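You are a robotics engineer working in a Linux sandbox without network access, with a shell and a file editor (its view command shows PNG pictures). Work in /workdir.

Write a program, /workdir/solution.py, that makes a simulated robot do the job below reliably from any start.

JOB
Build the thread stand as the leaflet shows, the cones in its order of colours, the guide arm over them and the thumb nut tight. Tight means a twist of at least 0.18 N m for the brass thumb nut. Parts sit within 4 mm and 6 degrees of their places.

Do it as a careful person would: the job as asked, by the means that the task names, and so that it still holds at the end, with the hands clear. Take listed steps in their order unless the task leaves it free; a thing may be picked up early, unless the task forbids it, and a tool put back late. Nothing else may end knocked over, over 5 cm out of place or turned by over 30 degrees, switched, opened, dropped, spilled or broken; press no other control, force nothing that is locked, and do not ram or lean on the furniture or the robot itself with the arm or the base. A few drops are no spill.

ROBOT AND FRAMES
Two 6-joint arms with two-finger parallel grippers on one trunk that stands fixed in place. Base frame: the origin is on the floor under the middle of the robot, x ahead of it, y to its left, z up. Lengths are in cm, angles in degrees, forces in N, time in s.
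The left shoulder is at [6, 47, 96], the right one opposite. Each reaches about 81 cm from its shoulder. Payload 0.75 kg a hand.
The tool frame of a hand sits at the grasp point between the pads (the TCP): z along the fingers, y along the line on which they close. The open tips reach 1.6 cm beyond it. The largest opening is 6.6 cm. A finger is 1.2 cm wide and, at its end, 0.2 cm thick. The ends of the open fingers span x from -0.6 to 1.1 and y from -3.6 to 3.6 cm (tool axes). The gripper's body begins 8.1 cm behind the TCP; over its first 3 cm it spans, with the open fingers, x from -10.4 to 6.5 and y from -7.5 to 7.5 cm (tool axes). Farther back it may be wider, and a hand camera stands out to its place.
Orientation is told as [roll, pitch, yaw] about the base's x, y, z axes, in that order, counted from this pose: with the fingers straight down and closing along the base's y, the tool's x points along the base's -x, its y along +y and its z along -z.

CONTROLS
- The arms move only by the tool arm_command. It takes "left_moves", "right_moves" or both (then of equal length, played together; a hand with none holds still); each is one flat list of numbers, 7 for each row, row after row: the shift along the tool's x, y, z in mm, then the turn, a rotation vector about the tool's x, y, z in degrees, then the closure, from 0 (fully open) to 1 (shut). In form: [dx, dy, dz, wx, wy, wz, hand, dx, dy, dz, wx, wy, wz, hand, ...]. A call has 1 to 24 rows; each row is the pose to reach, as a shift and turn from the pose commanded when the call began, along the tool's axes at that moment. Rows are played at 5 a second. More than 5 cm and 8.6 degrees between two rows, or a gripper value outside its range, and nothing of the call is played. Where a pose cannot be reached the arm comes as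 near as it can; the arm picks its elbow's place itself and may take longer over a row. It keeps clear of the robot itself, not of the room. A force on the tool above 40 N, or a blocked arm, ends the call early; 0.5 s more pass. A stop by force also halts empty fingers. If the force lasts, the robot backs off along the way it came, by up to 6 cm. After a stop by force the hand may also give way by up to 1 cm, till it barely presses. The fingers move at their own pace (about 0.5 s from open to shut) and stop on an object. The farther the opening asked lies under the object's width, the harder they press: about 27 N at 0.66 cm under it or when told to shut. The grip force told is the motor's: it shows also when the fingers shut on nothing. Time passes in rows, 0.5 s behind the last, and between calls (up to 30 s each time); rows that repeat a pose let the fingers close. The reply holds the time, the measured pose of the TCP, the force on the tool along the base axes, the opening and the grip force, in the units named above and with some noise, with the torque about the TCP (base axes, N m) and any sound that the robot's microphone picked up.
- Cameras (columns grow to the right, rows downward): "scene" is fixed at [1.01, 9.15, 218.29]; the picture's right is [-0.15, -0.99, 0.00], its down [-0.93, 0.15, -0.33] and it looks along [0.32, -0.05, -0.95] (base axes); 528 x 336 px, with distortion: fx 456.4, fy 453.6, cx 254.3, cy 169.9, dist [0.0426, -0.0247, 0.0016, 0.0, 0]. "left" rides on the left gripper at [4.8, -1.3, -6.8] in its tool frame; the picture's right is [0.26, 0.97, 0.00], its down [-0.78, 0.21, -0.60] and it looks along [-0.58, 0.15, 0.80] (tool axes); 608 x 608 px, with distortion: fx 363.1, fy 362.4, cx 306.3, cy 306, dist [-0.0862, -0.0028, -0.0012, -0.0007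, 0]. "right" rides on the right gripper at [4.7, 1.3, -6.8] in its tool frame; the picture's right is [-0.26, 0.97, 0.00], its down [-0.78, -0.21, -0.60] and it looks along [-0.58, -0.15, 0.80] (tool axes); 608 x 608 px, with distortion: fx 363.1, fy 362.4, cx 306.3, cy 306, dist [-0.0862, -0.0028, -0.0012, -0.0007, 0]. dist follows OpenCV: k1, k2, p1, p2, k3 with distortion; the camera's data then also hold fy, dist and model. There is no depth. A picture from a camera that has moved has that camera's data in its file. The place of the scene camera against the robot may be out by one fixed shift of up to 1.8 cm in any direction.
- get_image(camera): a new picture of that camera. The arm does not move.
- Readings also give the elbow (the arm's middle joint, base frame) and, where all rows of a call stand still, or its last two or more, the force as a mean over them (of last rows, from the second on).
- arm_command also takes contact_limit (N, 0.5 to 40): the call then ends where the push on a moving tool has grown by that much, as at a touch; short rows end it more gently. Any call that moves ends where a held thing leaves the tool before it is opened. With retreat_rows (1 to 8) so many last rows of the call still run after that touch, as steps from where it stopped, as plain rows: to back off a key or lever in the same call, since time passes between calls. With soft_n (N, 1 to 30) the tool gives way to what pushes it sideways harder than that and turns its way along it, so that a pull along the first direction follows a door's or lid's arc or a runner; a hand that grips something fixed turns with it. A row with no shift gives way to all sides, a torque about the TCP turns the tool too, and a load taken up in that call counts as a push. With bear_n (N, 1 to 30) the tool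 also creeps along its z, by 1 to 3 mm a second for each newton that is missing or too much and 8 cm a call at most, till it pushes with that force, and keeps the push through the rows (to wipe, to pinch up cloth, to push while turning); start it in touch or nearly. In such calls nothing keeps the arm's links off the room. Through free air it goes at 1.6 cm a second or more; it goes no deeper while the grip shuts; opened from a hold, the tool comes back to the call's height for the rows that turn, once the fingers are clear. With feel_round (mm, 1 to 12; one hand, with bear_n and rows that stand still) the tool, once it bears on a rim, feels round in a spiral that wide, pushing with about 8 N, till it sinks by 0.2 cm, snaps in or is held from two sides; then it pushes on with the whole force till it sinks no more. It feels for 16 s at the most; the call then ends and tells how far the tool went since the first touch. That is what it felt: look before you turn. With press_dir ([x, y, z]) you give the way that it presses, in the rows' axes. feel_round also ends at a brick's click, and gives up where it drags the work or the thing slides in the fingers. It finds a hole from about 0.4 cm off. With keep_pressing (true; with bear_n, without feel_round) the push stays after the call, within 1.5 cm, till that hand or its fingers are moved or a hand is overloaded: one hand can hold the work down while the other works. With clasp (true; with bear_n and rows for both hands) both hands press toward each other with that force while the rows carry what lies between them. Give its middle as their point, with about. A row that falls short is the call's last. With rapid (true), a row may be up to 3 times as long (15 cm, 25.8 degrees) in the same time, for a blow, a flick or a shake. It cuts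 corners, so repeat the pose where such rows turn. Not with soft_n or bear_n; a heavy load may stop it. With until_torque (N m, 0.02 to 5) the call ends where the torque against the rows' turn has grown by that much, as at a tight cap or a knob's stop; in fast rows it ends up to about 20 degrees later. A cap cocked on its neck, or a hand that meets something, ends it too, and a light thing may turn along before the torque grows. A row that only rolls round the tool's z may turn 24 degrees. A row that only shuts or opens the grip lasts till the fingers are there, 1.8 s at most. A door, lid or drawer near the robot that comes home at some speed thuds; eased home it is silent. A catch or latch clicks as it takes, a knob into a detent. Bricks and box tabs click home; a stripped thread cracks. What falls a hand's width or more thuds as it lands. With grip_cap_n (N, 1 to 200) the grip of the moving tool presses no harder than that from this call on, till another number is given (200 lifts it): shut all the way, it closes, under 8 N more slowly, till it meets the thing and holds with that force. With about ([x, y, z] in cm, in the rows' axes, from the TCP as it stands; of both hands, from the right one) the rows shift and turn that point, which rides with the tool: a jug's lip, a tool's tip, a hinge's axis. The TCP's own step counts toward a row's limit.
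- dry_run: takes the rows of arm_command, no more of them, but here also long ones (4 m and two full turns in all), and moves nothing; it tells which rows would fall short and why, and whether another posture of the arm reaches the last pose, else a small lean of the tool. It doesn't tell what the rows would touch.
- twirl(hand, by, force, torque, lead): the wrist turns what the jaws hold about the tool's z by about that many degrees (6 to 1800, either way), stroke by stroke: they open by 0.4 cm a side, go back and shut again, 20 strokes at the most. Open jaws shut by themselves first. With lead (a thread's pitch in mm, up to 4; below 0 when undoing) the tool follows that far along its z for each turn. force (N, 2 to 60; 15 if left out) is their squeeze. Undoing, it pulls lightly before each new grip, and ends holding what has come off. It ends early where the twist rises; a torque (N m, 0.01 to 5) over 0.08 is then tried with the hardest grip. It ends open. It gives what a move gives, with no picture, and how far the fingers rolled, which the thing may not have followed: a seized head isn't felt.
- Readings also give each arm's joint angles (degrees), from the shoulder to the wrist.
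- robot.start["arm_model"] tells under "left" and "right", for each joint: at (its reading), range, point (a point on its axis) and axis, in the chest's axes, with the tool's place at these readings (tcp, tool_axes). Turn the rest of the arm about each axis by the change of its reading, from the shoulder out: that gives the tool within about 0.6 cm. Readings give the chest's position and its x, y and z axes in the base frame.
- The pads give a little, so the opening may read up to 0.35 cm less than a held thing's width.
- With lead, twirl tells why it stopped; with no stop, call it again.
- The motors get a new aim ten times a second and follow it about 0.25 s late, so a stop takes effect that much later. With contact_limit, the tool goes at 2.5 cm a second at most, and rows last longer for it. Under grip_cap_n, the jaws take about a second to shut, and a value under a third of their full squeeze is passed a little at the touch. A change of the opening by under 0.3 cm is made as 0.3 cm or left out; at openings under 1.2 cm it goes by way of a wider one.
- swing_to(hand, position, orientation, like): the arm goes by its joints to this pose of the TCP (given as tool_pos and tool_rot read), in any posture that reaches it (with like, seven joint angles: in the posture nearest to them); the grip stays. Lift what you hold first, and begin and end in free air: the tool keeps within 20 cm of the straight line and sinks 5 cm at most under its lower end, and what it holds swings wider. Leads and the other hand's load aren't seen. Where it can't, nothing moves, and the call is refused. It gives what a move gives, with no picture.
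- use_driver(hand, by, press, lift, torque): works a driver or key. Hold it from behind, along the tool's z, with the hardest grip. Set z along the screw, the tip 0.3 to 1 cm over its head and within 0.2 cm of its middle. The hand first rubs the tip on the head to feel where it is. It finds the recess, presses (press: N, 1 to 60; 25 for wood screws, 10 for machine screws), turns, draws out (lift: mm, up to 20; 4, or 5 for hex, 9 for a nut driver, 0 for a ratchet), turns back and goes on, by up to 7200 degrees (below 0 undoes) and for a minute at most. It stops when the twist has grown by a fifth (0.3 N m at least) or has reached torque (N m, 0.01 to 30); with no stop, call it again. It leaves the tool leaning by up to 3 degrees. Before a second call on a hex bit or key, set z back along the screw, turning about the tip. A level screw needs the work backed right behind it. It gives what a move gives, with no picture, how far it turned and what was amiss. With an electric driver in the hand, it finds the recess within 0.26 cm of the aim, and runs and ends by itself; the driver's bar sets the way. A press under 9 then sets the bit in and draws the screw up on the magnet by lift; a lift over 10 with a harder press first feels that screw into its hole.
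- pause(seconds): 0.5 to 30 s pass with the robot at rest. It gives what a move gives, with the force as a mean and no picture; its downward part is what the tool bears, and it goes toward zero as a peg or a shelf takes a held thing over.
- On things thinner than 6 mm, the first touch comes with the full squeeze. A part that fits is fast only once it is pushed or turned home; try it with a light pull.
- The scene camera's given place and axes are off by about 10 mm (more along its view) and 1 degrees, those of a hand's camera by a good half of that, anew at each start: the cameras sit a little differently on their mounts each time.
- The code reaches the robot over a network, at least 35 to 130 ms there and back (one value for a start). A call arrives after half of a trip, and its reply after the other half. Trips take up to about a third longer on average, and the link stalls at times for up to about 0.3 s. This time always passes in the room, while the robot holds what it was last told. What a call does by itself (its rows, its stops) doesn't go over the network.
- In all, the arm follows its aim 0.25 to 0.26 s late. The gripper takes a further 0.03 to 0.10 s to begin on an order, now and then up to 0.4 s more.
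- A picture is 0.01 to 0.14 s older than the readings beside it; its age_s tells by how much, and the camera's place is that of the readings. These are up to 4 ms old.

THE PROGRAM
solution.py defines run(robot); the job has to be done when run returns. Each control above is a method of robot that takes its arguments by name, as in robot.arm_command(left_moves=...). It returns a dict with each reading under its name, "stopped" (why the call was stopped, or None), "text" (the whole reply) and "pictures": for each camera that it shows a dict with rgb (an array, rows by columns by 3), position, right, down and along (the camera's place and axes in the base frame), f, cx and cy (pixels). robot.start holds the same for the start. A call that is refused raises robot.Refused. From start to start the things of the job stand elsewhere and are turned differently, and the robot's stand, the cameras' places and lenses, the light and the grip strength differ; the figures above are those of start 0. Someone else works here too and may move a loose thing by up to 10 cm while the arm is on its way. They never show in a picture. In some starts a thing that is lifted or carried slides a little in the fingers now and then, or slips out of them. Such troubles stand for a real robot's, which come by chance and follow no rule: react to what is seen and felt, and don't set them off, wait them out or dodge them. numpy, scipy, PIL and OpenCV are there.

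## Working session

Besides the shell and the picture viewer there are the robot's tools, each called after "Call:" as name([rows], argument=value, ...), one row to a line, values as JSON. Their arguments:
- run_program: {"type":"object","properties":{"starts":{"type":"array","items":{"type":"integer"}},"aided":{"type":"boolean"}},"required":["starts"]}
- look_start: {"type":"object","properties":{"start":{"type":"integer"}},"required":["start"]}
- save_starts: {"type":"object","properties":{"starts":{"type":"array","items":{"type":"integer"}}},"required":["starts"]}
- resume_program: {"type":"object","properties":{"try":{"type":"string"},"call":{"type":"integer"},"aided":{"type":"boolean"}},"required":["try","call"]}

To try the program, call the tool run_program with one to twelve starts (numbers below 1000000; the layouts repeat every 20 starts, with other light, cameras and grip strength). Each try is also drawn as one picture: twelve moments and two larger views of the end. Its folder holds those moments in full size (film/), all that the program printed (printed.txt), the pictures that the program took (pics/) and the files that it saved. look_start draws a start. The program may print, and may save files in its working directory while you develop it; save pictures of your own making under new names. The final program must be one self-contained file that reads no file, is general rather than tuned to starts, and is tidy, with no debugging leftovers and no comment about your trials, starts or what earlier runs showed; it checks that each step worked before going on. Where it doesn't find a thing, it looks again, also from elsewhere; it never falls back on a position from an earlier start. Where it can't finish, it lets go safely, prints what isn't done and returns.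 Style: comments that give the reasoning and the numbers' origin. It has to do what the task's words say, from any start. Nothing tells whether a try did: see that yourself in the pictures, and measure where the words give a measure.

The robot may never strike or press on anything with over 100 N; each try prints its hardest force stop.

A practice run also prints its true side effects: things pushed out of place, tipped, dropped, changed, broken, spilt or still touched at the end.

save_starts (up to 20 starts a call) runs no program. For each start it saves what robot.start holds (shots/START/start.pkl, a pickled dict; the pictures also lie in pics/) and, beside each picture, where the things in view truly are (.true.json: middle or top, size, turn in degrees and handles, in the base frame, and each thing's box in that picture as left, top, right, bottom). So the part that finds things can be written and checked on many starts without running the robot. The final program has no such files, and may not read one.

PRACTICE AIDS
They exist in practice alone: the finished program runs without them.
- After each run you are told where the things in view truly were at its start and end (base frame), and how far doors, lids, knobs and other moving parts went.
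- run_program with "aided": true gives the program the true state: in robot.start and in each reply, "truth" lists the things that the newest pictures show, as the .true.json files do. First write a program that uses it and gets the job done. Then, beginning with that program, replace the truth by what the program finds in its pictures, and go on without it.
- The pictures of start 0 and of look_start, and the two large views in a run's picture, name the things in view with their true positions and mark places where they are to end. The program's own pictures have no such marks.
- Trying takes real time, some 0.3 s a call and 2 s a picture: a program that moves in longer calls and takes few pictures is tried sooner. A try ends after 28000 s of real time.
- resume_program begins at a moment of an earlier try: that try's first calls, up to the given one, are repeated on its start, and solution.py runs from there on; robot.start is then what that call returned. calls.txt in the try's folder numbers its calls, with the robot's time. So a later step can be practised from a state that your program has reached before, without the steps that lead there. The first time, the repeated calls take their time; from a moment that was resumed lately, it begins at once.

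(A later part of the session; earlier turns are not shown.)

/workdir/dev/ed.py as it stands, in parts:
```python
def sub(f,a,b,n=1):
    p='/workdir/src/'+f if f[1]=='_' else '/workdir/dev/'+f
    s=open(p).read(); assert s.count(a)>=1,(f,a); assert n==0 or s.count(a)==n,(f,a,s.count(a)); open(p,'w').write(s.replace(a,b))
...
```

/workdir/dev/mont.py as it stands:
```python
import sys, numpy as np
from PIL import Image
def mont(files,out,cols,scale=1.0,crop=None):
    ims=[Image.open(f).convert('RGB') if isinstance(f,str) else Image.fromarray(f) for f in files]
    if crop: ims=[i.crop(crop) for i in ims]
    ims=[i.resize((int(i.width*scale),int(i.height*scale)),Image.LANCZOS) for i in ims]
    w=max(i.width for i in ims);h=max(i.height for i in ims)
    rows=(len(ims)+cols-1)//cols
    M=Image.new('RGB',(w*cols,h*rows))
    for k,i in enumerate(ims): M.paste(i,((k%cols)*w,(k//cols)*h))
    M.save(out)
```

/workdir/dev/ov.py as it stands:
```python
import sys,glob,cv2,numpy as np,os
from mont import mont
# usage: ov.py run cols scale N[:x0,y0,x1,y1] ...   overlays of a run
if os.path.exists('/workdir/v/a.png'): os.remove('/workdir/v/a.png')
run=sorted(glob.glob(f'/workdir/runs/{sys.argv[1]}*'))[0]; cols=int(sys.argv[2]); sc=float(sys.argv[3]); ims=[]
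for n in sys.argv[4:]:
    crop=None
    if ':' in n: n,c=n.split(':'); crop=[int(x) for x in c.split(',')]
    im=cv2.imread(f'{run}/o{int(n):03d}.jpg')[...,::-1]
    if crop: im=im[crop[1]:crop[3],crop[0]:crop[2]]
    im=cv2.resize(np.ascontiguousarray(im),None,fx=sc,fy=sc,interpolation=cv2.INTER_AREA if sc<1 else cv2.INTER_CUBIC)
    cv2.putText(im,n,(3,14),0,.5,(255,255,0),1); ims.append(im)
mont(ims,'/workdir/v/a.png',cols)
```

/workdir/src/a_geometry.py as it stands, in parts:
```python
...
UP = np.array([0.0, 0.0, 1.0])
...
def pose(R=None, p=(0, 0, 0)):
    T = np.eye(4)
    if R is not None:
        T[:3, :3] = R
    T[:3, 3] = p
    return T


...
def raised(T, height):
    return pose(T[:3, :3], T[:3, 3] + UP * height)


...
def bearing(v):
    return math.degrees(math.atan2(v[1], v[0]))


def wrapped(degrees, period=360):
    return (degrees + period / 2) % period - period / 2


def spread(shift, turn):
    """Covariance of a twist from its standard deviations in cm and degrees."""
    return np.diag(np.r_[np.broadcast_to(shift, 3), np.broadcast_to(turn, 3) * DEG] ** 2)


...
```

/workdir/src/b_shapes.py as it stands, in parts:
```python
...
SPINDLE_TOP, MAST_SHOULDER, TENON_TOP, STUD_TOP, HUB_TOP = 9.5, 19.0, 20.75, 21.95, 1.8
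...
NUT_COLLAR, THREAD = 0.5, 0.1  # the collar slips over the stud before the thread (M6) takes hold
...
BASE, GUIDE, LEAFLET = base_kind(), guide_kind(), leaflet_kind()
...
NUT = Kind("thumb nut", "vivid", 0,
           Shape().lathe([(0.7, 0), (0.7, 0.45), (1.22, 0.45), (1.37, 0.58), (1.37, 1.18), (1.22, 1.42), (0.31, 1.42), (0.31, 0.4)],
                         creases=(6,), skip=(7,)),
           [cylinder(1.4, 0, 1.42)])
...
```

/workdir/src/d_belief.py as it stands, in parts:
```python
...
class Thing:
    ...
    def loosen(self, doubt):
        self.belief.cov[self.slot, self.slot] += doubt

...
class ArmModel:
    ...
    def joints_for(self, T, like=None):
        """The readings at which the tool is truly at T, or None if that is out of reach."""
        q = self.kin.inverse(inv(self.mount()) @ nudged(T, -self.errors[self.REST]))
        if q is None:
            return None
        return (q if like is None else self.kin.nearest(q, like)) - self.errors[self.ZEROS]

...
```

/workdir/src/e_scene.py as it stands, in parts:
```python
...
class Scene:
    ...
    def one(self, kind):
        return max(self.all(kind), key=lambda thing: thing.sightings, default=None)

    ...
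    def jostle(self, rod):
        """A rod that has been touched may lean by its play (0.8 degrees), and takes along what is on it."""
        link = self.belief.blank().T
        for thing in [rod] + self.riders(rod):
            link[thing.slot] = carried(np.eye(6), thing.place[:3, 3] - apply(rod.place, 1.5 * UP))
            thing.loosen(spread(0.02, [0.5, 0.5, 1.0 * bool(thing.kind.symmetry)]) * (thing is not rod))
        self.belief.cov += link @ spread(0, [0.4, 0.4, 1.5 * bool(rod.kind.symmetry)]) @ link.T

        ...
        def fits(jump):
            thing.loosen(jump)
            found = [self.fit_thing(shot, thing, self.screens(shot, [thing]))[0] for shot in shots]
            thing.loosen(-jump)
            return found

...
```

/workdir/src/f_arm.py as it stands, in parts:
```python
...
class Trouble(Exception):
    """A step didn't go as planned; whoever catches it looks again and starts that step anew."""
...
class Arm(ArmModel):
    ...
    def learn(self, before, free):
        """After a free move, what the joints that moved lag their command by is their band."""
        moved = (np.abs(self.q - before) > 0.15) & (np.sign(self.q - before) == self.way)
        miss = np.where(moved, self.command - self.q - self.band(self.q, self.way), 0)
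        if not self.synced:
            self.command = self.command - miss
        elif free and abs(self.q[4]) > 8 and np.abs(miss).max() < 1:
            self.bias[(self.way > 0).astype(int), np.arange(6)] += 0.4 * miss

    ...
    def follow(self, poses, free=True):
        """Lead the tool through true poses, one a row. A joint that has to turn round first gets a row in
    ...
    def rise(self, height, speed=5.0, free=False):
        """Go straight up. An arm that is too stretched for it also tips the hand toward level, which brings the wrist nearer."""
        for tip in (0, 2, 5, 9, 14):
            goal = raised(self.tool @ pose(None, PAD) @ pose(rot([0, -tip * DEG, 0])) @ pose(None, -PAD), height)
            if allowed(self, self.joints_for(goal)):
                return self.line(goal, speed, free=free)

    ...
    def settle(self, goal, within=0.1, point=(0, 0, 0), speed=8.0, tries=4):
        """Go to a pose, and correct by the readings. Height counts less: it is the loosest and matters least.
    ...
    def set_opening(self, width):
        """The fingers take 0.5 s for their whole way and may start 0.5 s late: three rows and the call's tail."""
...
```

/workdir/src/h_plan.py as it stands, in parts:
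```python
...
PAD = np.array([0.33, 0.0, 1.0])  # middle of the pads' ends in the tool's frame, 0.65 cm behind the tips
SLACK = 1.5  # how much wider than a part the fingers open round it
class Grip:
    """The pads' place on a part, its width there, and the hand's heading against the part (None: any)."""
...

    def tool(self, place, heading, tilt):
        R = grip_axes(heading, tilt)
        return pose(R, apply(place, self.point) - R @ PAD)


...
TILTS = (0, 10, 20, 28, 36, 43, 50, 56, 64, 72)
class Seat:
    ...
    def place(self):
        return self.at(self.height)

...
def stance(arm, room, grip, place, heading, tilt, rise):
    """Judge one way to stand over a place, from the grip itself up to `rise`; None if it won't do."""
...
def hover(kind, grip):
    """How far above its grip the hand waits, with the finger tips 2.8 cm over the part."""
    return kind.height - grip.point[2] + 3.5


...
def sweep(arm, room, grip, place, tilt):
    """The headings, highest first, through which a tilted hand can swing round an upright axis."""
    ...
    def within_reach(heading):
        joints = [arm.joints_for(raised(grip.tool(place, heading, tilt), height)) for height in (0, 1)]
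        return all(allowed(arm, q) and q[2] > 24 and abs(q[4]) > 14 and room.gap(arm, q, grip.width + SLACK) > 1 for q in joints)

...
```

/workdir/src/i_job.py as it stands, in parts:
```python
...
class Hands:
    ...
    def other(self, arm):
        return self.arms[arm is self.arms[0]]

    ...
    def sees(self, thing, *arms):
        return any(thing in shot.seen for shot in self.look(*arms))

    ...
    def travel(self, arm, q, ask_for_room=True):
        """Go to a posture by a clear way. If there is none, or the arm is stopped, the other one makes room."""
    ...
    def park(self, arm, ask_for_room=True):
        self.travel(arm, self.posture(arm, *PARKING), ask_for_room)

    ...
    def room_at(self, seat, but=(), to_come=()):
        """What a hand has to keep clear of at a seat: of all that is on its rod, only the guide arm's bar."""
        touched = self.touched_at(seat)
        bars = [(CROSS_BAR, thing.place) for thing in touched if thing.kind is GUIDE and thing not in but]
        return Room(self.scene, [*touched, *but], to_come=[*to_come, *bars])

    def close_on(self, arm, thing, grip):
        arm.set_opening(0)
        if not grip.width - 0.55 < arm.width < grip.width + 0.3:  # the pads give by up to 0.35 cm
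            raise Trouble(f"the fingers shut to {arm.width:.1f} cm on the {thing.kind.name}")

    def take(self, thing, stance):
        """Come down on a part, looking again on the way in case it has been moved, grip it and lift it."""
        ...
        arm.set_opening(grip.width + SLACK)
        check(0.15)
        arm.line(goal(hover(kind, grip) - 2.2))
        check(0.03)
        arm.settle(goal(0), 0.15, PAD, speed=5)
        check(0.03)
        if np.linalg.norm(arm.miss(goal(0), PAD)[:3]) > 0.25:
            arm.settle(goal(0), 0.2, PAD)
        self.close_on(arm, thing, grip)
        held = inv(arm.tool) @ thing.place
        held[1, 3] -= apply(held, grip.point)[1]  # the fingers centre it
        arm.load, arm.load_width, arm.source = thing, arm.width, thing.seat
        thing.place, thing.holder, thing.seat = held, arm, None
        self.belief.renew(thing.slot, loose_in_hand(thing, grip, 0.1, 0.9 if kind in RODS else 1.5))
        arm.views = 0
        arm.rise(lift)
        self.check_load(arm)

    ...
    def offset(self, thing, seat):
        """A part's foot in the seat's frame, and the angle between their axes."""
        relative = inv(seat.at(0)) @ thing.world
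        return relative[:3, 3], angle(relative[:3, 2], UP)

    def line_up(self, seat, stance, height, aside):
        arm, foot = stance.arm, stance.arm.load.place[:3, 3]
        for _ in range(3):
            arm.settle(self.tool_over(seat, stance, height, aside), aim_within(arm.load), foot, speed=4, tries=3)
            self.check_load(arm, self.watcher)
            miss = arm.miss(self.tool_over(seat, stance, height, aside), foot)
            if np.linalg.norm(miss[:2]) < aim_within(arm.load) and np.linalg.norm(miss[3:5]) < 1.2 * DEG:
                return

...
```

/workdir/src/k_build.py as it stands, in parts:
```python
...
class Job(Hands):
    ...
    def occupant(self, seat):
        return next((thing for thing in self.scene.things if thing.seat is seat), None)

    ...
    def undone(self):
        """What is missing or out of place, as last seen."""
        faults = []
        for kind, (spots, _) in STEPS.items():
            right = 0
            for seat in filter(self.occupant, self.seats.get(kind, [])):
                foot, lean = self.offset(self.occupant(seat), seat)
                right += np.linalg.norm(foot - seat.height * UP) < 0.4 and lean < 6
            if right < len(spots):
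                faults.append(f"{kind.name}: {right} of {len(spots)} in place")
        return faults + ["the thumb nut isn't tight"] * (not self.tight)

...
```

```bash
cd /workdir; cp -r src /tmp/src_028; cat > src/j_nut.py <<'EOF'
# ---------------------------------------------------------------------------------------------
# Screwing the thumb nut down
# ---------------------------------------------------------------------------------------------

TIGHT = 0.18  # N m, as the job says


class Spanner:
    """The nut is too far out for an upright hand, so a tilted one swings round the stud in strokes.

    The pads limit the twist. They slip on the nut at about 0.01 N m for each newton of grip, which is
    enough for the job and too little to harm an M6 thread."""
    # With the pads' middle under 0.95 cm up the nut, the finger tips drag the guide arm along; over 2 cm they miss the nut.
    GRIP, HOME = Grip((0, 0, 1.4), 2.74), MAST_SHOULDER + HUB_TOP
    FIRM = 0.12  # N m; twice what it takes to turn the nut while it runs free
    ASKEW = 3.5  # degrees; with the mast's lean, that takes the guide arm's middle 3 mm from its place

    def __init__(self, hands, nut):
        """Choose the arm and tilt for a wide swing with little tilt, and mark the headings along it at which the twist is read."""
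        self.hands, self.nut, self.guide, room = hands, nut, hands.scene.one(GUIDE), hands.room_at(nut.seat)
        options = [(sweep(arm, room, self.GRIP, nut.seat.at(self.HOME), tilt), arm, tilt) for arm in hands.arms for tilt in TILTS]
        options = [(headings, arm, tilt) for headings, arm, tilt in options
                   if len(headings) > 4 and stance(arm, room, self.GRIP, nut.place, np.median(headings), tilt, hover(NUT, self.GRIP))]
        if not options:
            raise Trouble("neither hand can turn the thumb nut")
        headings, self.arm, self.tilt = max(options, key=lambda option: np.ptp(option[0]) - 2.2 * option[2])
        # The twist swings up and down with the knurls every 30 degrees, so it takes four readings 14 degrees apart to tell it.
        self.marks = np.linspace(headings[0], headings[-1], max(round(np.ptp(headings) / 14), 4) + 1)
        self.middle, self.gap = np.mean(headings), 0.0

    def at(self, heading, shift=(0, 0, 0)):
        return pose(None, shift) @ self.GRIP.tool(self.nut.place, heading, self.tilt)

    @property
    def heading(self):
        return bearing(self.arm.tool[:3, 2] - self.arm.tool[:3, 0])

    def turn_to(self, heading, shift=(0, 0, 0)):
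        """Swing round the stud; gives the twist about it that is read at the end (N m)."""
        arm, turn = self.arm, wrapped(heading - self.heading)
        headings = self.heading + np.linspace(0, turn, math.floor(abs(turn) / 7.5) + 2)[1:]
        reply = arm.follow([self.at(heading, shift) for heading in headings], free=arm.opening > 0)
        lever = (arm.tool[:3, 3] - self.nut.place[:3, 3]) / 100
        return reply[arm.side + "_torque"][2] + np.cross(lever, reply[arm.side + "_wrist_force"])[2]

    def look(self):
        """See how far the nut still is over the guide arm's hub, and how the guide arm is turned."""
        self.hands.scene.jostle(self.nut.seat.parent)
        self.guide.loosen(spread(0, [0, 0, 2]))
        for doubt in (0.03, 0.3):
            self.nut.loosen(spread([0, 0, doubt], 0))
            if self.hands.sees(self.nut, self.arm):
                self.gap = self.hands.offset(self.nut, self.nut.seat)[0][2] - self.HOME
                return
        raise Trouble("the thumb nut doesn't show on the stud")

    def grip_at(self, mark):
        """A stretched arm overdoes small corrections, so a miss is made good by a new swing with another aim."""
        arm, trim = self.arm, np.zeros(3)
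        for _ in range(5):
            self.turn_to(mark, trim)
            self.look()
            miss = arm.miss(self.at(mark), PAD)[:3]
            if np.abs(miss).max() < 0.33:
                arm.set_opening(0)
                if abs(arm.miss(self.at(mark), PAD)[2]) < 0.45 and self.GRIP.fits(arm.width):
                    return
                self.let_go()
            trim += 0.7 * miss
            self.turn_to(mark + math.copysign(22, self.middle - mark), trim)
        raise Trouble("the fingers don't get a fair grip on the thumb nut")

    def let_go(self):
        self.arm.set_opening(self.GRIP.width + SLACK)

    def idle_stroke(self):
        """What the joints' own friction reads as at the marks."""
        self.turn_to(self.marks[0])
        return [self.turn_to(mark) for mark in self.marks[1:]]

    def stroke(self, first, idle):
        """Grip at a mark and turn till the swing ends, the nut stands or it walks out between the pads.
        Gives the last four twists if they are firm."""
        arm, twists = self.arm, []
        self.grip_at(self.marks[first])
        width, push = arm.width, -0.25 * UP * (self.gap > 0.35)  # the push makes the thread take hold
        for mark, friction in zip(self.marks[first + 1:], idle[first:]):
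            twists.append(self.turn_to(mark, push) - friction)
            firm = sum(twists[-4:]) / 4 > self.FIRM
            if (firm and len(twists) > 3) or arm.width < width - 0.15:
                break
        if firm:
            self.turn_to(self.heading + 2.5, push)  # takes the mast back to the middle of its play
        else:
            self.nut.place = raised(self.nut.place, -THREAD * (self.marks[first] - mark) / 360 * (self.gap > 0))
        self.let_go()
        return twists[-4:] * int(firm)

    def straighten(self):
        """If the guide arm has been clamped askew, slacken the nut until its own weight squares it on the
        mast again; tells whether that was needed."""
        for strokes in range(5):
            self.look()
            if abs(self.hands.skew(self.guide)) < self.ASKEW or self.gap > 0.3:
                break
            self.grip_at(self.marks[-1])
            self.turn_to(self.marks[0])
            self.let_go()
        return strokes > 0

    def screw_down(self):
        """Gives the twist that the nut has withstood on the guide arm."""
        hands, arm = self.hands, self.arm
        hands.part, arm.grip = self.nut, self.GRIP
        hands.park(hands.other(arm))
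        hands.travel(arm, arm.joints_for(self.at(self.middle, UP * hover(NUT, self.GRIP))))
        self.let_go()
        self.look()
        arm.settle(self.at(self.middle), 0.2, PAD, speed=5)
        idle = np.median([self.idle_stroke() for _ in range(3)], 0)
        twists, twist, slackenings = [], 0.0, 0  # the twists of the latest strokes, as long as each was firm
        for _ in range(round(1.5 * (self.nut.seat.height - self.HOME) / THREAD * 360 / np.ptp(self.marks)) + 20):
            latest = self.stroke((len(self.marks) - 5) // 2 * bool(twists), idle)
            twists = twists + latest if latest else []
            if twists and slackenings < 3 and self.straighten():
                twists, slackenings = [], slackenings + 1
            # The thread keeps the highest twist that it has had. A single reading may be 0.04 N m off, so a fifth of them have to vouch for it.
            twist = np.quantile(twists, 0.8) if len(twists) > 15 and self.gap < 0.3 else 0.0
            if twist > TIGHT + 0.04 or len(twists) > 31:
                break
        self.turn_to(self.middle)
        arm.rise(hover(NUT, self.GRIP))
        return twist


EOF
cd dev; cat > /tmp/e.py <<'EOF'
from ed import *
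sub('h_plan','''    def tool(self, place, heading, tilt):''','''    def fits(self, width):
        return self.width - 0.55 < width < self.width + 0.3  # the pads give by up to 0.35 cm

    def tool(self, place, heading, tilt):''')
sub('h_plan','q[2] > 24 and','q[2] > 28 and')
sub('i_job','''    def close_on(self, arm, thing, grip):
        arm.set_opening(0)
        if not grip.width - 0.55 < arm.width < grip.width + 0.3:  # the pads give by up to 0.35 cm
            raise Trouble(f"the fingers shut to {arm.width:.1f} cm on the {thing.kind.name}")

''','')
sub('i_job','''        self.close_on(arm, thing, grip)
''','''        arm.set_opening(0)
        if not grip.fits(arm.width):
            raise Trouble(f"the fingers shut to {arm.width:.1f} cm on the {kind.name}")
''')
sub('i_job','''    def line_up(self''','''    def skew(self, thing):
        """How far a part is turned against the base (degrees)."""
        return wrapped(bearing(thing.place[:3, 0]) - bearing(self.scene.one(BASE).place[:3, 0]), thing.kind.symmetry) if thing.kind.symmetry else 0

    def line_up(self''')
sub('k_build','''                right += np.linalg.norm(foot - seat.height * UP) < 0.4 and lean < 6''','''                right += np.linalg.norm(foot - seat.height * UP) < 0.4 and max(lean, abs(self.skew(self.occupant(seat)))) < 6''')
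sub('f_arm','''        elif free and abs(self.q[4]) > 8 and np.abs(miss).max() < 1:''','''        elif free and abs(self.q[4]) > 8 and self.q[2] > 33 and np.abs(miss).max() < 1:  # a stretched arm doesn't keep to its command''')
EOF
cat ed.py; python /tmp/e.py; cd ..; grep -n "shut to" -B12 -A6 runs/028_start112/dbg.txt | cut -c1-200 | head -90
```

```text
def sub(f,a,b,n=1):
    p='/workdir/src/'+f if f[1]=='_' else '/workdir/dev/'+f
    s=open(p).read(); assert s.count(a)>=1,(f,a); assert n==0 or s.count(a)==n,(f,a,s.count(a)); open(p,'w').write(s.replace(a,b))
def between(f,a,b,new):
    """replace from the start of a up to (not including) b"""
    p='/workdir/src/'+f; s=open(p).read(); i=s.index(a); j=s.index(b,i+1) if b else len(s); open(p,'w').write(s[:i]+new+s[j:])
514-   #454 swing l [  19.   37.   83.   61.   57. -106.] miss [-0.06  0.3  -0.39 -0.24  0.42  0.33]
515-   #455 swing l [  19.   41.   84.   64.   54. -111.] miss [-0.03 -0.03 -0.14  0.01  0.09 -0.21]
516-   #456 open l 6.6 t624 F[1.6, -0.5, 1.8] M[0.03, 0.03, -0.04] w6.59 g0
517-TAKE #456 mast17 [ 55.54 -33.96   0.61] right tilt 43 heading 44 grip [ 0.   0.  21.5] cost 1.4 cpu 229
518-   #457 swing r [  5.  10.  98.  38.  45. -66.] miss [ 0.01  0.2  -0.58 -0.12  0.51 -0.06]
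519-   #457 open r 2.1 t625 F[2.0, 1.5, 3.7] M[-0.03, 0.12, 0.1] w2.07 g0
520-    o207 r 
521-   #459 line r z24.8 miss [-0.14  0.02 -0.04] [0.03 0.12 0.1 ] t626 F[2.1, 0.4, 3.3] M[-0.02, 0.13, 0.11] w2.07 g0
522-    o208 r 
523-   #461 line r z23.1 miss [-0.01 -0.01  0.06] [-0.04  0.08  0.13] t628 F[-0.2, 0.0, 2.2] M[0.02, -0.02, -0.01] w2.07 g0
524-    o209 r 
525-   #463 open r 0.0 t630 F[-0.1, -0.4, 3.5] M[-0.08, -0.09, -0.05] w0.99 g33
526:TROUBLE in take 463 Trouble the fingers shut to 1.0 cm on the mast
527:PRINT #463 the fingers shut to 1.0 cm on the mast
528-   #463 open l 6.6 t630 F[-0.1, -0.1, 1.6] M[0.06, 0.03, -0.05] w6.59 g0
529-   #464 open r 2.5 t632 F[-1.3, -1.2, 2.6] M[0.04, 0.02, 0.04] w2.49 g0
530-   #465 line r z25.3 miss [-0.09 -0.14 -0.09] [-0.22  0.22 -0.34] t633 F[-0.3, 0.3, -5.6] M[0.04, -0.14, -0.09] w2.49 g0
531-   #466 line r z27.9 miss [-0.04 -0.04  0.02] [-0.12 -0.08 -0.02] t634 F[-0.3, 0.2, -6.3] M[0.02, -0.11, -0.1] w2.49 g0
532-   #467 open r 2.1 t637 F[3.2, 1.3, -3.4] M[-0.09, -0.06, -0.03] w2.09 g0
533-   #468 swing r [  4.   9.  96.  37.  47. -65.] miss [-0.05  0.03 -0.06  0.3  -0.05 -0.17]
534-   #469 swing l [  19.   41.   84.   64.   54. -111.] miss [ 0.03  0.32 -0.38  0.07  0.26  0.1 ]
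535-   #469 open l 6.6 t638 F[-1.9, -0.9, -5.0] M[-0.01, -0.13, 0.13] w6.59 g0
536-TAKE #469 mast17 [ 55.55 -33.96   0.61] right tilt 43 heading 45 grip [ 0.   0.  21.5] cost 1.4 cpu 232
537-   #470 swing r [  4.  10.  98.  38.  46. -67.] miss [ 0.14 -0.06 -0.11  0.14  0.09 -0.  ]
538-   #470 open r 2.1 t639 F[0.9, -0.6, 3.3] M[-0.06, 0.18, 0.11] w2.09 g0
539-    o210 r 
540-   #472 line r z24.8 miss [ 0.03 -0.   -0.06] [ 0.01 -0.05  0.03] t641 F[2.4, 0.0, 3.1] M[0.0, 0.15, 0.17] w2.09 g0
541-    o211 r 
542-   #474 line r z23.1 miss [-0.   -0.03 -0.  ] [-0.09  0.07  0.15] t643 F[2.2, -0.3, 4.4] M[-0.02, 0.11, 0.13] w2.09 g0
543-    o212 r 
544-   #476 open r 0.0 t645 F[-4.0, 0.8, 3.3] M[0.0, -0.14, -0.13] w0.99 g33
545:TROUBLE in take 476 Trouble the fingers shut to 1.0 cm on the mast
546:PRINT #476 the fingers shut to 1.0 cm on the mast
547-   #476 open l 6.6 t645 F[0.8, -1.7, -3.9] M[-0.01, -0.1, 0.12] w6.59 g0
548-   #477 open r 2.5 t646 F[-2.7, -0.4, 0.9] M[0.03, -0.11, -0.11] w2.49 g0
549-   #478 line r z25.3 miss [-0.07  0.01 -0.05] [-0.21  0.25  0.2 ] t648 F[0.6, 0.7, -4.7] M[-0.01, -0.14, -0.15] w2.49 g0
550-   #479 line r z27.9 miss [-0.05 -0.03 -0.02] [-0.16 -0.12 -0.25] t649 F[0.9, 1.1, -5.6] M[0.03, -0.17, -0.1] w2.49 g0
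551-   #480 open r 2.1 t652 F[4.9, 0.6, -1.8] M[-0.08, 0.14, 0.14] w2.09 g0
552-   #481 swing r [  4.   9.  96.  37.  48. -66.] miss [ 0.05 -0.03 -0.07  0.07  0.02 -0.  ]Traceback (most recent call last):
  File "/tmp/e.py", line 1, in <module>
    from ed import *
ModuleNotFoundError: No module named 'ed'
```

```bash
cd /workdir/dev; sed -i "s/sub('h_plan'/sub('h_plan.py'/; s/sub('i_job'/sub('i_job.py'/; s/sub('k_build'/sub('k_build.py'/; s/sub('f_arm'/sub('f_arm.py'/" /tmp/e.py; PYTHONPATH=. python /tmp/e.py; cd ..; for s in 100 103 112 115 105 106; do echo == $s; grep -E "^TAKE.*mast" -A12 runs/028_start$s/dbg.txt | grep -E "TAKE|open . 0.0|held" | cut -c1-200; done
```

```text
== 100
TAKE #494 mast17 [ 60.03 -34.94   0.6 ] right tilt 50 heading 45 grip [ 0.   0.  21.5] cost 1.8 cpu 229
   #501 open r 0.0 t682 F[1.3, -0.8, 3.4] M[-0.05, 0.06, 0.16] w0.99 g32
TAKE #507 mast17 [ 60.02 -34.93   0.59] right tilt 50 heading 45 grip [ 0.   0.  21.5] cost 1.8 cpu 231
   #514 open r 0.0 t697 F[-3.0, -0.4, 4.1] M[0.09, -0.03, -0.01] w0.45 g32
   held #516 o220r+0.50/3/1.5 o221r+0.58/6/1.8 [ 0.37 -0.02  1.04] pitch 49.5 roll 0.1 sd [0.17 0.08 0.21]
== 103
TAKE #532 mast17 [ 59.81 -34.52   0.58] right tilt 50 heading 44 grip [ 0.   0.  21.5] cost 1.8 cpu 229
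   #539 open r 0.0 t755 F[2.2, -0.5, 4.8] M[0.0, 0.15, 0.21] w0.99 g28
TAKE #545 mast17 [ 59.81 -34.52   0.58] right tilt 50 heading 44 grip [ 0.   0.  21.5] cost 1.8 cpu 231
   #552 open r 0.0 t771 F[1.3, 0.3, 5.2] M[-0.09, 0.07, 0.11] w0.45 g28
   held #554 o223r+0.64/2/1.3 o224r+0.66/5/1.3 [ 0.37 -0.02  1.  ] pitch 49.8 roll 0.0 sd [0.17 0.08 0.22]
== 112
TAKE #456 mast17 [ 55.54 -33.96   0.61] right tilt 43 heading 44 grip [ 0.   0.  21.5] cost 1.4 cpu 229
   #463 open r 0.0 t630 F[-0.1, -0.4, 3.5] M[-0.08, -0.09, -0.05] w0.99 g33
TAKE #469 mast17 [ 55.55 -33.96   0.61] right tilt 43 heading 45 grip [ 0.   0.  21.5] cost 1.4 cpu 232
   #476 open r 0.0 t645 F[-4.0, 0.8, 3.3] M[0.0, -0.14, -0.13] w0.99 g33
TAKE #482 mast17 [ 55.56 -33.96   0.62] right tilt 43 heading 45 grip [ 0.   0.  21.5] cost 1.4 cpu 235
   #489 open r 0.0 t660 F[-1.0, 0.5, 4.4] M[0.01, -0.08, -0.04] w0.45 g33
   held #491 o215r+0.56/2/1.5 o216r+0.52/12/1.9 [-0.    0.    1.15] pitch 42.4 roll 0.6 sd [0.32 0.11 0.3 ]
== 115
TAKE #432 mast17 [ 55.16 -44.32   0.55] right tilt 28 heading -1 grip [ 0.   0.  17.6] cost 0.4 cpu 211
   #439 open r 0.0 t586 F[-0.9, -0.3, 3.4] M[-0.09, 0.14, 0.01] w1.12 g24
   held #441 o194r+0.63/3/1.4 o195r+0.63/6/1.4 [ 0.29 -0.    0.98] pitch 27.9 roll -0.0 sd [0.16 0.05 0.09]
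== 105
TAKE #474 mast17 [ 49.4  -29.39   0.57] right tilt 50 heading 269 grip [ 0.   0.  17.6] cost 1.9 cpu 230
   #482 open r 0.0 t669 F[-7.1, -4.5, 2.6] M[0.0, 0.04, 0.06] w1.13 g20
   held #484 o203r+0.68/3/1.6 o204r+0.67/5/1.3 [0.41 0.01 0.89] pitch 50.4 roll -0.4 sd [0.15 0.06 0.18]
== 106
TAKE #468 mast17 [ 55.14 -29.7    0.6 ] right tilt 50 heading 44 grip [ 0.   0.  21.5] cost 1.8 cpu 218
   #476 open r 0.0 t680 F[-4.9, -0.4, 1.3] M[0.04, -0.03, -0.03] w0.48 g22
   held #478 o197r+0.47/3/1.3 o198r+0.49/6/1.4 [ 0.35 -0.01  0.92] pitch 50.1 roll -0.1 sd [0.17 0.08 0.21]
```

```bash
cd /workdir; grep -n "made out" -B16 -A22 runs/028_start100/dbg.txt | cut -c1-220 | head -64
```

```text
277-    o105 r 
278-   #248 line r z2.6 miss [-0.04 -0.01 -0.14] [-0.27  0.07  0.08] t352 F[1.5, 2.1, 2.2] M[-0.21, 0.08, 0.03] w3.50 g0
279-    o106 r 
280-   #250 open r 0.0 t354 F[-4.0, -5.9, 4.2] M[0.14, -0.05, 0.05] w1.83 g32
281-   #251 line r z5.6 miss [0.1  0.04 0.11] [0.11 0.16 0.11] t356 F[0.9, 1.0, -4.3] M[0.15, -0.03, -0.01] w1.83 g32
282-   held #252 o106r+0.57/3/1.0 o107r+0.52/6/0.3 [0.37 0.   1.06] pitch 10.0 roll 0.4 sd [0.03 0.02 0.04]
283-PUT #252 [54.61 -9.9   3.18] heading 37 cost 1.1 watcher True
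284-   #253 swing r [45. 34. 51.  2. 85. -1.] miss [ 0.08 -0.11  0.59 -0.17 -0.48  0.14]
285-   #254 swing r [37. 55. 34.  2. 81. -1.] miss [ 0.1  -0.35  1.24 -0.07 -0.28  0.22]
286-   held #256 o108r+0.53/2/1.2 o109l+0.50/1/1.3 [0.36 0.   1.07] pitch 9.9 roll 0.3 sd [0.03 0.02 0.04]
287-  LINEUP #256 [-0.  0.  0.]
288-   #257 line r z13.4 miss [ 0.08 -0.05 -0.07] [-0.1  -0.12  0.18] t365 F[1.8, 1.4, 3.5] M[-0.14, 0.13, 0.02] w1.83 g32
289-   #258 line r z13.4 miss [ 0.12 -0.01  0.33] [ 0.12 -0.4   0.19] t366 F[-10.4, -7.3, -0.6] M[0.05, -0.1, -0.03] w1.83 g32
290-   #259 line r z13.6 miss [ 0.01 -0.04  0.02] [ 0.02 -0.11  0.28] t367 F[-10.0, -7.3, -0.7] M[0.12, -0.1, -0.02] w1.83 g32
291-   held #261 o110r+0.51/2/0.7 o111l-0.47/1/0.9 [0.36 0.   1.07] pitch 9.9 roll 0.3 sd [0.03 0.02 0.04]
292-   #262 line r z12.0 miss [ 0.01 -0.   -0.12] [-0.05  0.04  0.25] t370 F[14.9, 11.3, -0.2] M[-0.03, 0.2, -0.03] w1.81 g32
293:TROUBLE in check_load 264 Trouble the dish can't be made out in the right hand
294:PRINT #264 the dish can't be made out in the right hand; trying again
295-   #265 line r z14.7 miss [0.12 0.12 0.27] [ 0.28 -0.16 -0.05] t374 F[0.2, 0.7, -4.0] M[0.19, -0.14, 0.02] w1.81 g32
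296-   #266 line r z16.9 miss [0.11 0.   0.29] [-0.09 -0.17  0.02] t376 F[-4.3, -3.7, -0.3] M[0.03, 0.01, -0.01] w1.81 g32
297-   held #267 o113l-0.49/22/0.2 o114r+0.57/71/0.5 [ 0.18 -0.02  1.42] pitch 9.0 roll 0.8 sd [0.03 0.03 0.04]
298-   #268 swing l [ 41.  36.  67.  20.  53. -39.] miss [-0.13  0.08  0.13  0.62 -0.23 -0.53]
299-   #269 swing l [53. 30. 81. -7. 31.  6.] miss [-0.16  0.26 -0.31  0.87  0.44 -0.84]
300-   #269 open l 6.6 t380 F[7.9, -9.3, -1.1] M[0.13, 0.14, 0.02] w6.60 g0
301-PUT #269 [54.62 -9.9   3.19] heading 37 cost 1.2 watcher True
302-   #270 swing r [37. 56. 32.  3. 84. -1.] miss [ 0.12 -0.33  0.61 -0.09 -0.35  0.33]
303-   held #272 o115r+0.60/3/1.0 o116l-0.33/2/2.1 [ 0.18 -0.02  1.42] pitch 8.5 roll 0.8 sd [0.03 0.02 0.04]
304-  LINEUP #272 [-0.  0.  0.]
305-   #273 line r z13.7 miss [ 0.07 -0.07 -0.01] [-0.05 -0.21  0.26] t385 F[-12.3, -8.3, -0.5] M[0.02, -0.14, -0.04] w1.81 g32
306-   #274 line r z13.7 miss [ 0.06 -0.07 -0.01] [-0.11 -0.13  0.27] t386 F[-11.3, -7.2, -1.2] M[0.05, -0.2, 0.0] w1.81 g32
307-   #275 line r z13.7 miss [ 0.04 -0.09  0.16] [-0.16 -0.07  0.16] t387 F[-11.2, -8.3, -1.4] M[0.14, -0.07, -0.02] w1.81 g32
308-   held #277 o117r+0.61/2/0.3 o118l-0.39/1/1.2 [ 0.18 -0.02  1.41] pitch 8.4 roll 0.7 sd [0.03 0.02 0.04]
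309-   #278 line r z12.4 miss [0.01 0.01 0.17] [-0.02 -0.1  -0.12] t390 F[4.9, 4.3, 1.0] M[-0.16, 0.1, -0.03] w1.81 g32
310-   held #280 o119r+0.57/3/0.2 o120l-0.46/1/2.3 [ 0.18 -0.02  1.41] pitch 8.2 roll 0.8 sd [0.03 0.02 0.04]
311-   offset [0.01 0.03 8.44] lean 0.0 yaw -0.0 entry 9.50 height 2.20
312-   #281 line r z5.8 miss [-0.21 -0.09 -0.49] [-0.25  0.4   0.1 ] t395 F[2.7, 2.2, 2.9] M[-0.1, 0.19, -0.01] w1.81 g32
313-   held #283 o121r+0.60/3/0.3 o122l-0.48/1/2.0 [ 0.18 -0.02  1.42] pitch 8.3 roll 0.8 sd [0.03 0.02 0.04]
314-   offset [0.2  0.04 2.45] lean 0.7 yaw 0.0 entry 9.50 height 2.20
315-  STIR #283 1.65
316-   #285 line r z5.8 miss [-0.11 -0.09 -0.05] [-0.36  0.39 -0.11] t403 F[14.8, 9.5, -0.9] M[-0.1, 0.12, 0.03] w1.76 g32
```

```bash
cd /workdir/dev; python ov.py /workdir/runs/028_start100 2 1 110 111 112 113; cat ../src/c_vision.py
```

```text
# ---------------------------------------------------------------------------------------------
# Pictures: colour classes, edges, and the fit of a shape to them
# ---------------------------------------------------------------------------------------------

def above(value, limit, softness):
    return np.clip(0.5 + (value - limit) / (2 * softness), 0, 1)


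def pick(image, px):
    return cv2.remap(image, px.astype(np.float32), None, cv2.INTER_LINEAR, borderMode=cv2.BORDER_CONSTANT)


class View:
    """One picture, and the maps that are drawn from it."""
    # Brightness, and red-green and yellow-blue weighted up: shadows change the first, things all three.
    CHANNELS = np.array([[0.33, 0.34, 0.33], [0.7, -0.7, 0.0], [0.45, 0.45, -0.9]], np.float32)

    def __init__(self, picture):
        self.rgb, self.lens = np.asarray(picture["rgb"], np.float32), Lens(picture)
        self.size = np.array(self.rgb.shape[1::-1])
        self.colour = cv2.GaussianBlur(self.rgb @ self.CHANNELS.T, (0, 0), 0.7)
        self.grain = 0.74 * float(np.median(np.abs(self.colour[2:, :, 0] - self.colour[:-2, :, 0])))
        self.free = np.ones(self.rgb.shape[:2], np.float32)  # 0 where the fingers are
        self.bench_colour, self.maps = np.full(3, 160, np.float32), {}

    def inside(self, px, border=4):
        return ((px > border) & (px < self.size - 1 - border)).all(-1)

    def balanced(self):
        """Log colour against the bench's grey, which takes out exposure and colour cast."""
        if "balanced" not in self.maps:
            self.maps["balanced"] = np.log((cv2.GaussianBlur(self.rgb, (0, 0), 1.0) + 6) / (self.bench_colour + 6))
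        return self.maps["balanced"]

    def paint(self, name):
        """How surely each pixel is of a colour class; the limits lie halfway between bench and part."""
        if name not in self.maps:
            tone = self.balanced()
            light, chroma = tone.max(2), tone.max(2) - tone.min(2)
            self.maps[name] = {
                "black": lambda: above(-light, 0.65, 0.15) * above(-chroma, -0.4, 0.1),
                "white": lambda: above(light, 0.12, 0.06) * above(-chroma, -0.25, 0.08),
                "slate": lambda: above(tone[..., 2] - tone[..., 0], 0.11, 0.04) * above(-chroma, -0.55, 0.1) * above(light, -1.0, 0.15),
                "vivid": lambda: above(chroma, 0.42, 0.12) * above(light, -1.1, 0.15),
            }[name]()
        return self.maps[name]

    def field(self, paint, level):
        """For the coarse search, at 1 / 2 ** level of the size: the colour class's slope (1 across a clean
        border) and the direction of edges as a doubled angle (of length 1 on a clean edge)."""
        if (paint, level) not in self.maps:
            def shrunk(image, scale):
                return cv2.resize(image, None, fx=1 / scale, fy=1 / scale, interpolation=cv2.INTER_AREA)

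            def slopes(image):
                return cv2.Sobel(image, -1, 1, 0) / 8, cv2.Sobel(image, -1, 0, 1) / 8

            fine = 2 ** max(level - 1, 0)
            gx, gy = slopes(shrunk(self.colour, fine))
            xx, xy, yy = (gx * gx).sum(2), (gx * gy).sum(2), (gy * gy).sum(2)
            floor = 2 * self.grain / fine + 0.025 * shrunk(self.colour[..., 0], fine) + 0.5
            lines = shrunk(np.dstack([xx - yy, 2 * xy]) / (xx + yy + floor ** 2)[..., None], 2 ** level / fine)
            borders = np.dstack(slopes(shrunk(self.paint(paint), 2 ** level))) if paint else np.zeros_like(lines)
            # The ends of the rods, which have no colour class, are best seen in front of the fingers.
            free = cv2.erode(shrunk(self.free, 2 ** level), np.ones((3, 3)))[..., None] if paint else 1
            self.maps[paint, level] = cv2.GaussianBlur(np.dstack([3.5 * borders, 1.3 * lines]) * free, (0, 0), 1.1)
        return self.maps[paint, level]

    def steps_across(self, px, normal, reach):
        """Sub-pixel offsets of the colour steps along each normal, and their strengths (0 to 1)."""
        line = px[:, None] + normal[:, None] * np.arange(-reach - 2, reach + 3)[None, :, None]
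        along = np.c_[-normal[:, 1], normal[:, 0]][:, None]
        strips = [cv2.remap(self.colour, (line + along * u).astype(np.float32), None, cv2.INTER_LINEAR,
                            borderMode=cv2.BORDER_REPLICATE) for u in (-1.5, 0, 1.5)]
        mean = sum(strips) / 3
        slope = np.linalg.norm(mean[:, 2:] - mean[:, :-2], axis=2) / 2
        # A step counts for less if it is lost in the grain or crosses the predicted edge.
        crossing = np.linalg.norm(strips[2] - strips[0], axis=2)[:, 1:-1] / 3
        floor = 1.5 * self.grain + 0.012 * mean[:, 1:-1, 0] + 0.3
        strength = slope ** 2 / (slope ** 2 + (2 * crossing) ** 2 + (2 * floor) ** 2)
        left, mid, right = slope[:, :-2], slope[:, 1:-1], slope[:, 2:]
        peak = (mid > left) & (mid >= right)
        shift = np.where(peak, 0.5 * (left - right) / np.minimum(left - 2 * mid + right, -1e-6), 0)
        # Of two steps close together the steeper one is more likely the thing's own edge.
        rank = np.sqrt(mid / (cv2.dilate(mid, np.ones((1, 9), np.uint8)) + 1e-6))
        return np.arange(-reach, reach + 1) + shift, np.where(peak, strength[:, 1:-1] * rank, 0)


def hidden_by(screens, eye, points):
    """Which points the screens, each (shape, pose, margin), hide from the eye."""
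    hidden = np.zeros(len(points), bool)
    for shape, place, margin in screens if len(points) else ():
        back = inv(place)
        hidden |= shape.hides(apply(back, eye), apply(back, points), margin)
    return hidden


class Edges:
    """The edge samples of one placed shape that a camera can see."""

    def __init__(self, view, camera, shape, place, screens):
        self.view, self.camera = view, camera
        to_camera, eye = inv(camera) @ place, apply(inv(place), camera[:3, 3])
        index, outline = shape.showing(eye)
        keep = ~shape.hides(eye, shape.points[index] + shape.sunk[index, None] * UP, -0.03)
        index, outline = index[keep], outline[keep]
        local = apply(to_camera, shape.points[index])
        keep = (local[:, 2] > 1) & view.inside(view.lens.project(local))
        keep[keep] = ~hidden_by(screens, camera[:3, 3], apply(place, shape.points[index[keep]] + shape.sunk[index[keep], None] * UP))
        self.share = keep.sum() / max(len(keep), 1)
        self.index, outline = index[keep], outline[keep]
        self.points = shape.points[self.index]
        self.px = view.lens.project(local[keep])
        step = view.lens.project(apply(to_camera, self.points + shape.steps[self.index])) - self.px
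        length = np.linalg.norm(step, axis=1) + 1e-9
        self.normal = np.c_[step[:, 1], -step[:, 0]] / length[:, None]
        self.weight = np.minimum(length / 8, 1.0)  # samples nearer than 8 pixels share their errors
        # Normals point outward: away from the face that is turned to the eye.
        left, right = shape.left[self.index], shape.right[self.index]
        rays = unit(eye - self.points + 1e-9)
        outward = left * np.abs((right * rays).sum(1))[:, None] + right * np.abs((left * rays).sum(1))[:, None]
        out = view.lens.project(apply(to_camera, self.points + 0.02 * unit(outward + 1e-9))) - self.px
        self.normal *= np.where((out * self.normal).sum(1) < 0, -1, 1)[:, None]
        # The rim is the part of the outline with no more of the shape itself behind it.
        beyond = eye + 3 * (self.points + 0.12 * unit(outward + 1e-9) - eye)
        self.rim = outline & ~shape.hides(eye, beyond, 0.0)
        # Errors that samples share, however many there are: blur shifts or fattens the outline by some 0.4
        # pixels, the thing may be a little fatter than its model, and each 2.5 cm of edge has an error of its own.
        self.rough = shape.rough * view.lens.f[0] / local[keep, 2]
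        sides = np.round(np.arctan2(*self.normal.T) / (math.pi / 2)) % 4
        patch = np.unique(np.floor(self.points / 2.5 + 0.3) @ [4, 400, 40000] + sides, return_inverse=True)[1]
        self.shared = np.c_[0.4 * self.normal, 0.4 * self.rim, 0.5 * self.rough * outline,
                            np.eye(patch.max(initial=-1) + 1)[patch] * np.hypot(0.25, self.rough)[:, None]]

    def motion(self, place):
        """Each sample's pixel, and how a twist of the shape moves it (samples x 2 x 6)."""
        world = apply(place, self.points)
        local = apply(inv(self.camera), world)
        px = self.view.lens.project(local)
        slope = np.stack([self.view.lens.project(local + 0.01 * axis) - px for axis in self.camera[:3, :3]], 2) / 0.01
        return px, np.concatenate([slope, np.cross((world - place[:3, 3])[:, None], slope)], 2)

    def search(self, paint, place, root, rng):
        """The twist, within the doubt `root` @ normal noise, that lays the samples best on the picture.

        A swarm of guesses is scored on ever sharper maps; the best of each round breed the next."""
        chosen = rng.choice(len(self.px), min(len(self.px), 160), False, self.weight / self.weight.sum())
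        px, slope = (a[chosen] for a in self.motion(place))
        slope = (slope @ root).reshape(-1, 6)
        stiffness = slope.T @ slope / len(px)  # squared pixels for each unit of doubt
        nx, ny = self.normal[chosen].T
        pattern = np.c_[-nx * self.rim[chosen], -ny * self.rim[chosen], nx * nx - ny * ny, 2 * nx * ny].astype(np.float32)
        top = int(np.clip(round(math.log2(math.sqrt(np.trace(stiffness)) / 4 + 1e-9)), 0, 3))
        swarm = 1.3 * rng.standard_normal((2500, 6))
        for level, width in [(top, 2.0)] + [(k, 1.2) for k in range(top, -1, -1)] + [(0, 0.6)]:
            spots = (px + (swarm @ slope.T).reshape(len(swarm), -1, 2) + 0.5) / 2 ** level - 0.5
            score = pick(self.view.field(paint, level), spots).reshape(len(swarm), -1) @ pattern.ravel() / len(px)
            best = swarm[np.argsort(0.008 * (swarm ** 2).sum(1) - score)[:30]]
            step = np.linalg.cholesky(np.linalg.inv(4 * np.eye(6) + stiffness / (width * 2 ** level) ** 2))
            swarm = np.vstack([best, np.repeat(best, 30, 0) + rng.standard_normal((900, 6)) @ step.T])
        return root @ swarm[0]

    def match(self, place, steps, width):
        """Information and pull on the shape's twist from the colour steps within `width` pixels."""
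        px, slope = self.motion(place)
        miss = steps[0] - ((px - self.px) * self.normal).sum(1)[:, None]
        share = steps[1] * np.exp(-0.5 * miss ** 2 / (width ** 2 + 0.5 * self.rough[:, None] ** 2))
        total = share.sum(1)
        self.support = total / (total + 0.25)
        rows = np.c_[(slope * self.normal[..., None]).sum(1), self.shared]
        weighted = rows.T * self.weight * self.support / max(0.8 * width, 1.0) ** 2
        H, pull = weighted @ rows, weighted @ ((share * miss).sum(1) / (total + 1e-9))
        gain = H[:6, 6:] @ np.linalg.inv(H[6:, 6:] + np.eye(len(H) - 6))
        return H[:6, :6] - gain @ H[6:, :6], pull[:6] - gain @ pull[6:]


class Fit:
    """Where a picture shows a shape that is expected at `place`, with the covariance `doubt`."""
    LEAST = 5  # independent samples, 40 pixels of edge; with fewer the shape counts as out of view

    def __init__(self, view, camera, shape, paint, place, doubt, screens, rng):
        self.in_view, self.support, self.contrast, self.share, self.evidence, self.surprise = False, 0.0, 0.0, 0.0, 0.0, 0.0
        values, vectors = np.linalg.eigh(doubt)
        root = vectors * np.sqrt(np.maximum(values, 0))
        expected, edges = place, Edges(view, camera, shape, place, screens)
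        if edges.weight.sum() < self.LEAST:
            return
        self.in_view, self.share = True, edges.share
        self.blur = math.sqrt(((edges.motion(place)[1] @ root) ** 2).sum() / len(edges.px))
        for scale in [1.0] * (self.blur > 2) + [5 / self.blur] * (self.blur > 15):
            place = nudged(place, edges.search(paint, place, root * scale, rng))
            edges = Edges(view, camera, shape, place, screens)
            if edges.weight.sum() < self.LEAST:
                return
        steps = view.steps_across(edges.px, edges.normal, 8)
        for width in (2.5, 2.5, 1.8, 1.8, 1.2, 1.2, 1.2):
            H, pull = edges.match(place, steps, width)
            so_far = twist_between(expected, place)
            doubts = np.linalg.solve(np.eye(6) + root.T @ H @ root, root.T @ (pull + H @ so_far))
            place = nudged(expected, root @ doubts)
        self.information, self.pull = edges.match(place, steps, 1.2)
        self.place, self.edges, self.surprise, self.share = place, edges, np.linalg.norm(doubts), edges.share
        self.support = np.average(edges.support, weights=edges.weight)
        self.evidence = edges.weight @ (edges.support - 0.25)  # grain and clutter alone give a support of 0.25
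        if paint and edges.rim.any():
            px, normal = edges.motion(place)[0][edges.rim], edges.normal[edges.rim]
            inner, outer = (pick(view.paint(paint), (px + s * normal)[None])[0] for s in (-3, 3))
            self.contrast = np.average(inner - outer, weights=edges.weight[edges.rim])

Traceback (most recent call last):
  File "/workdir/dev/ov.py", line 5, in <module>
    run=sorted(glob.glob(f'/workdir/runs/{sys.argv[1]}*'))[0]; cols=int(sys.argv[2]); sc=float(sys.argv[3]); ims=[]
        ~~~~~~~~~~~~~~~~~~~~~~~~~~~~~~~~~~~~~~~~~~~~~~~~~~^^^
IndexError: list index out of range
```

View /workdir/v/a.png

```text
The path /workdir/v/a.png does not exist. Please provide a valid path.
```

```bash
cd /workdir/dev; python ov.py 028_start100 2 1 110 111 112 113; ls ../v
```

```text
a.png
b.png
c.png
```

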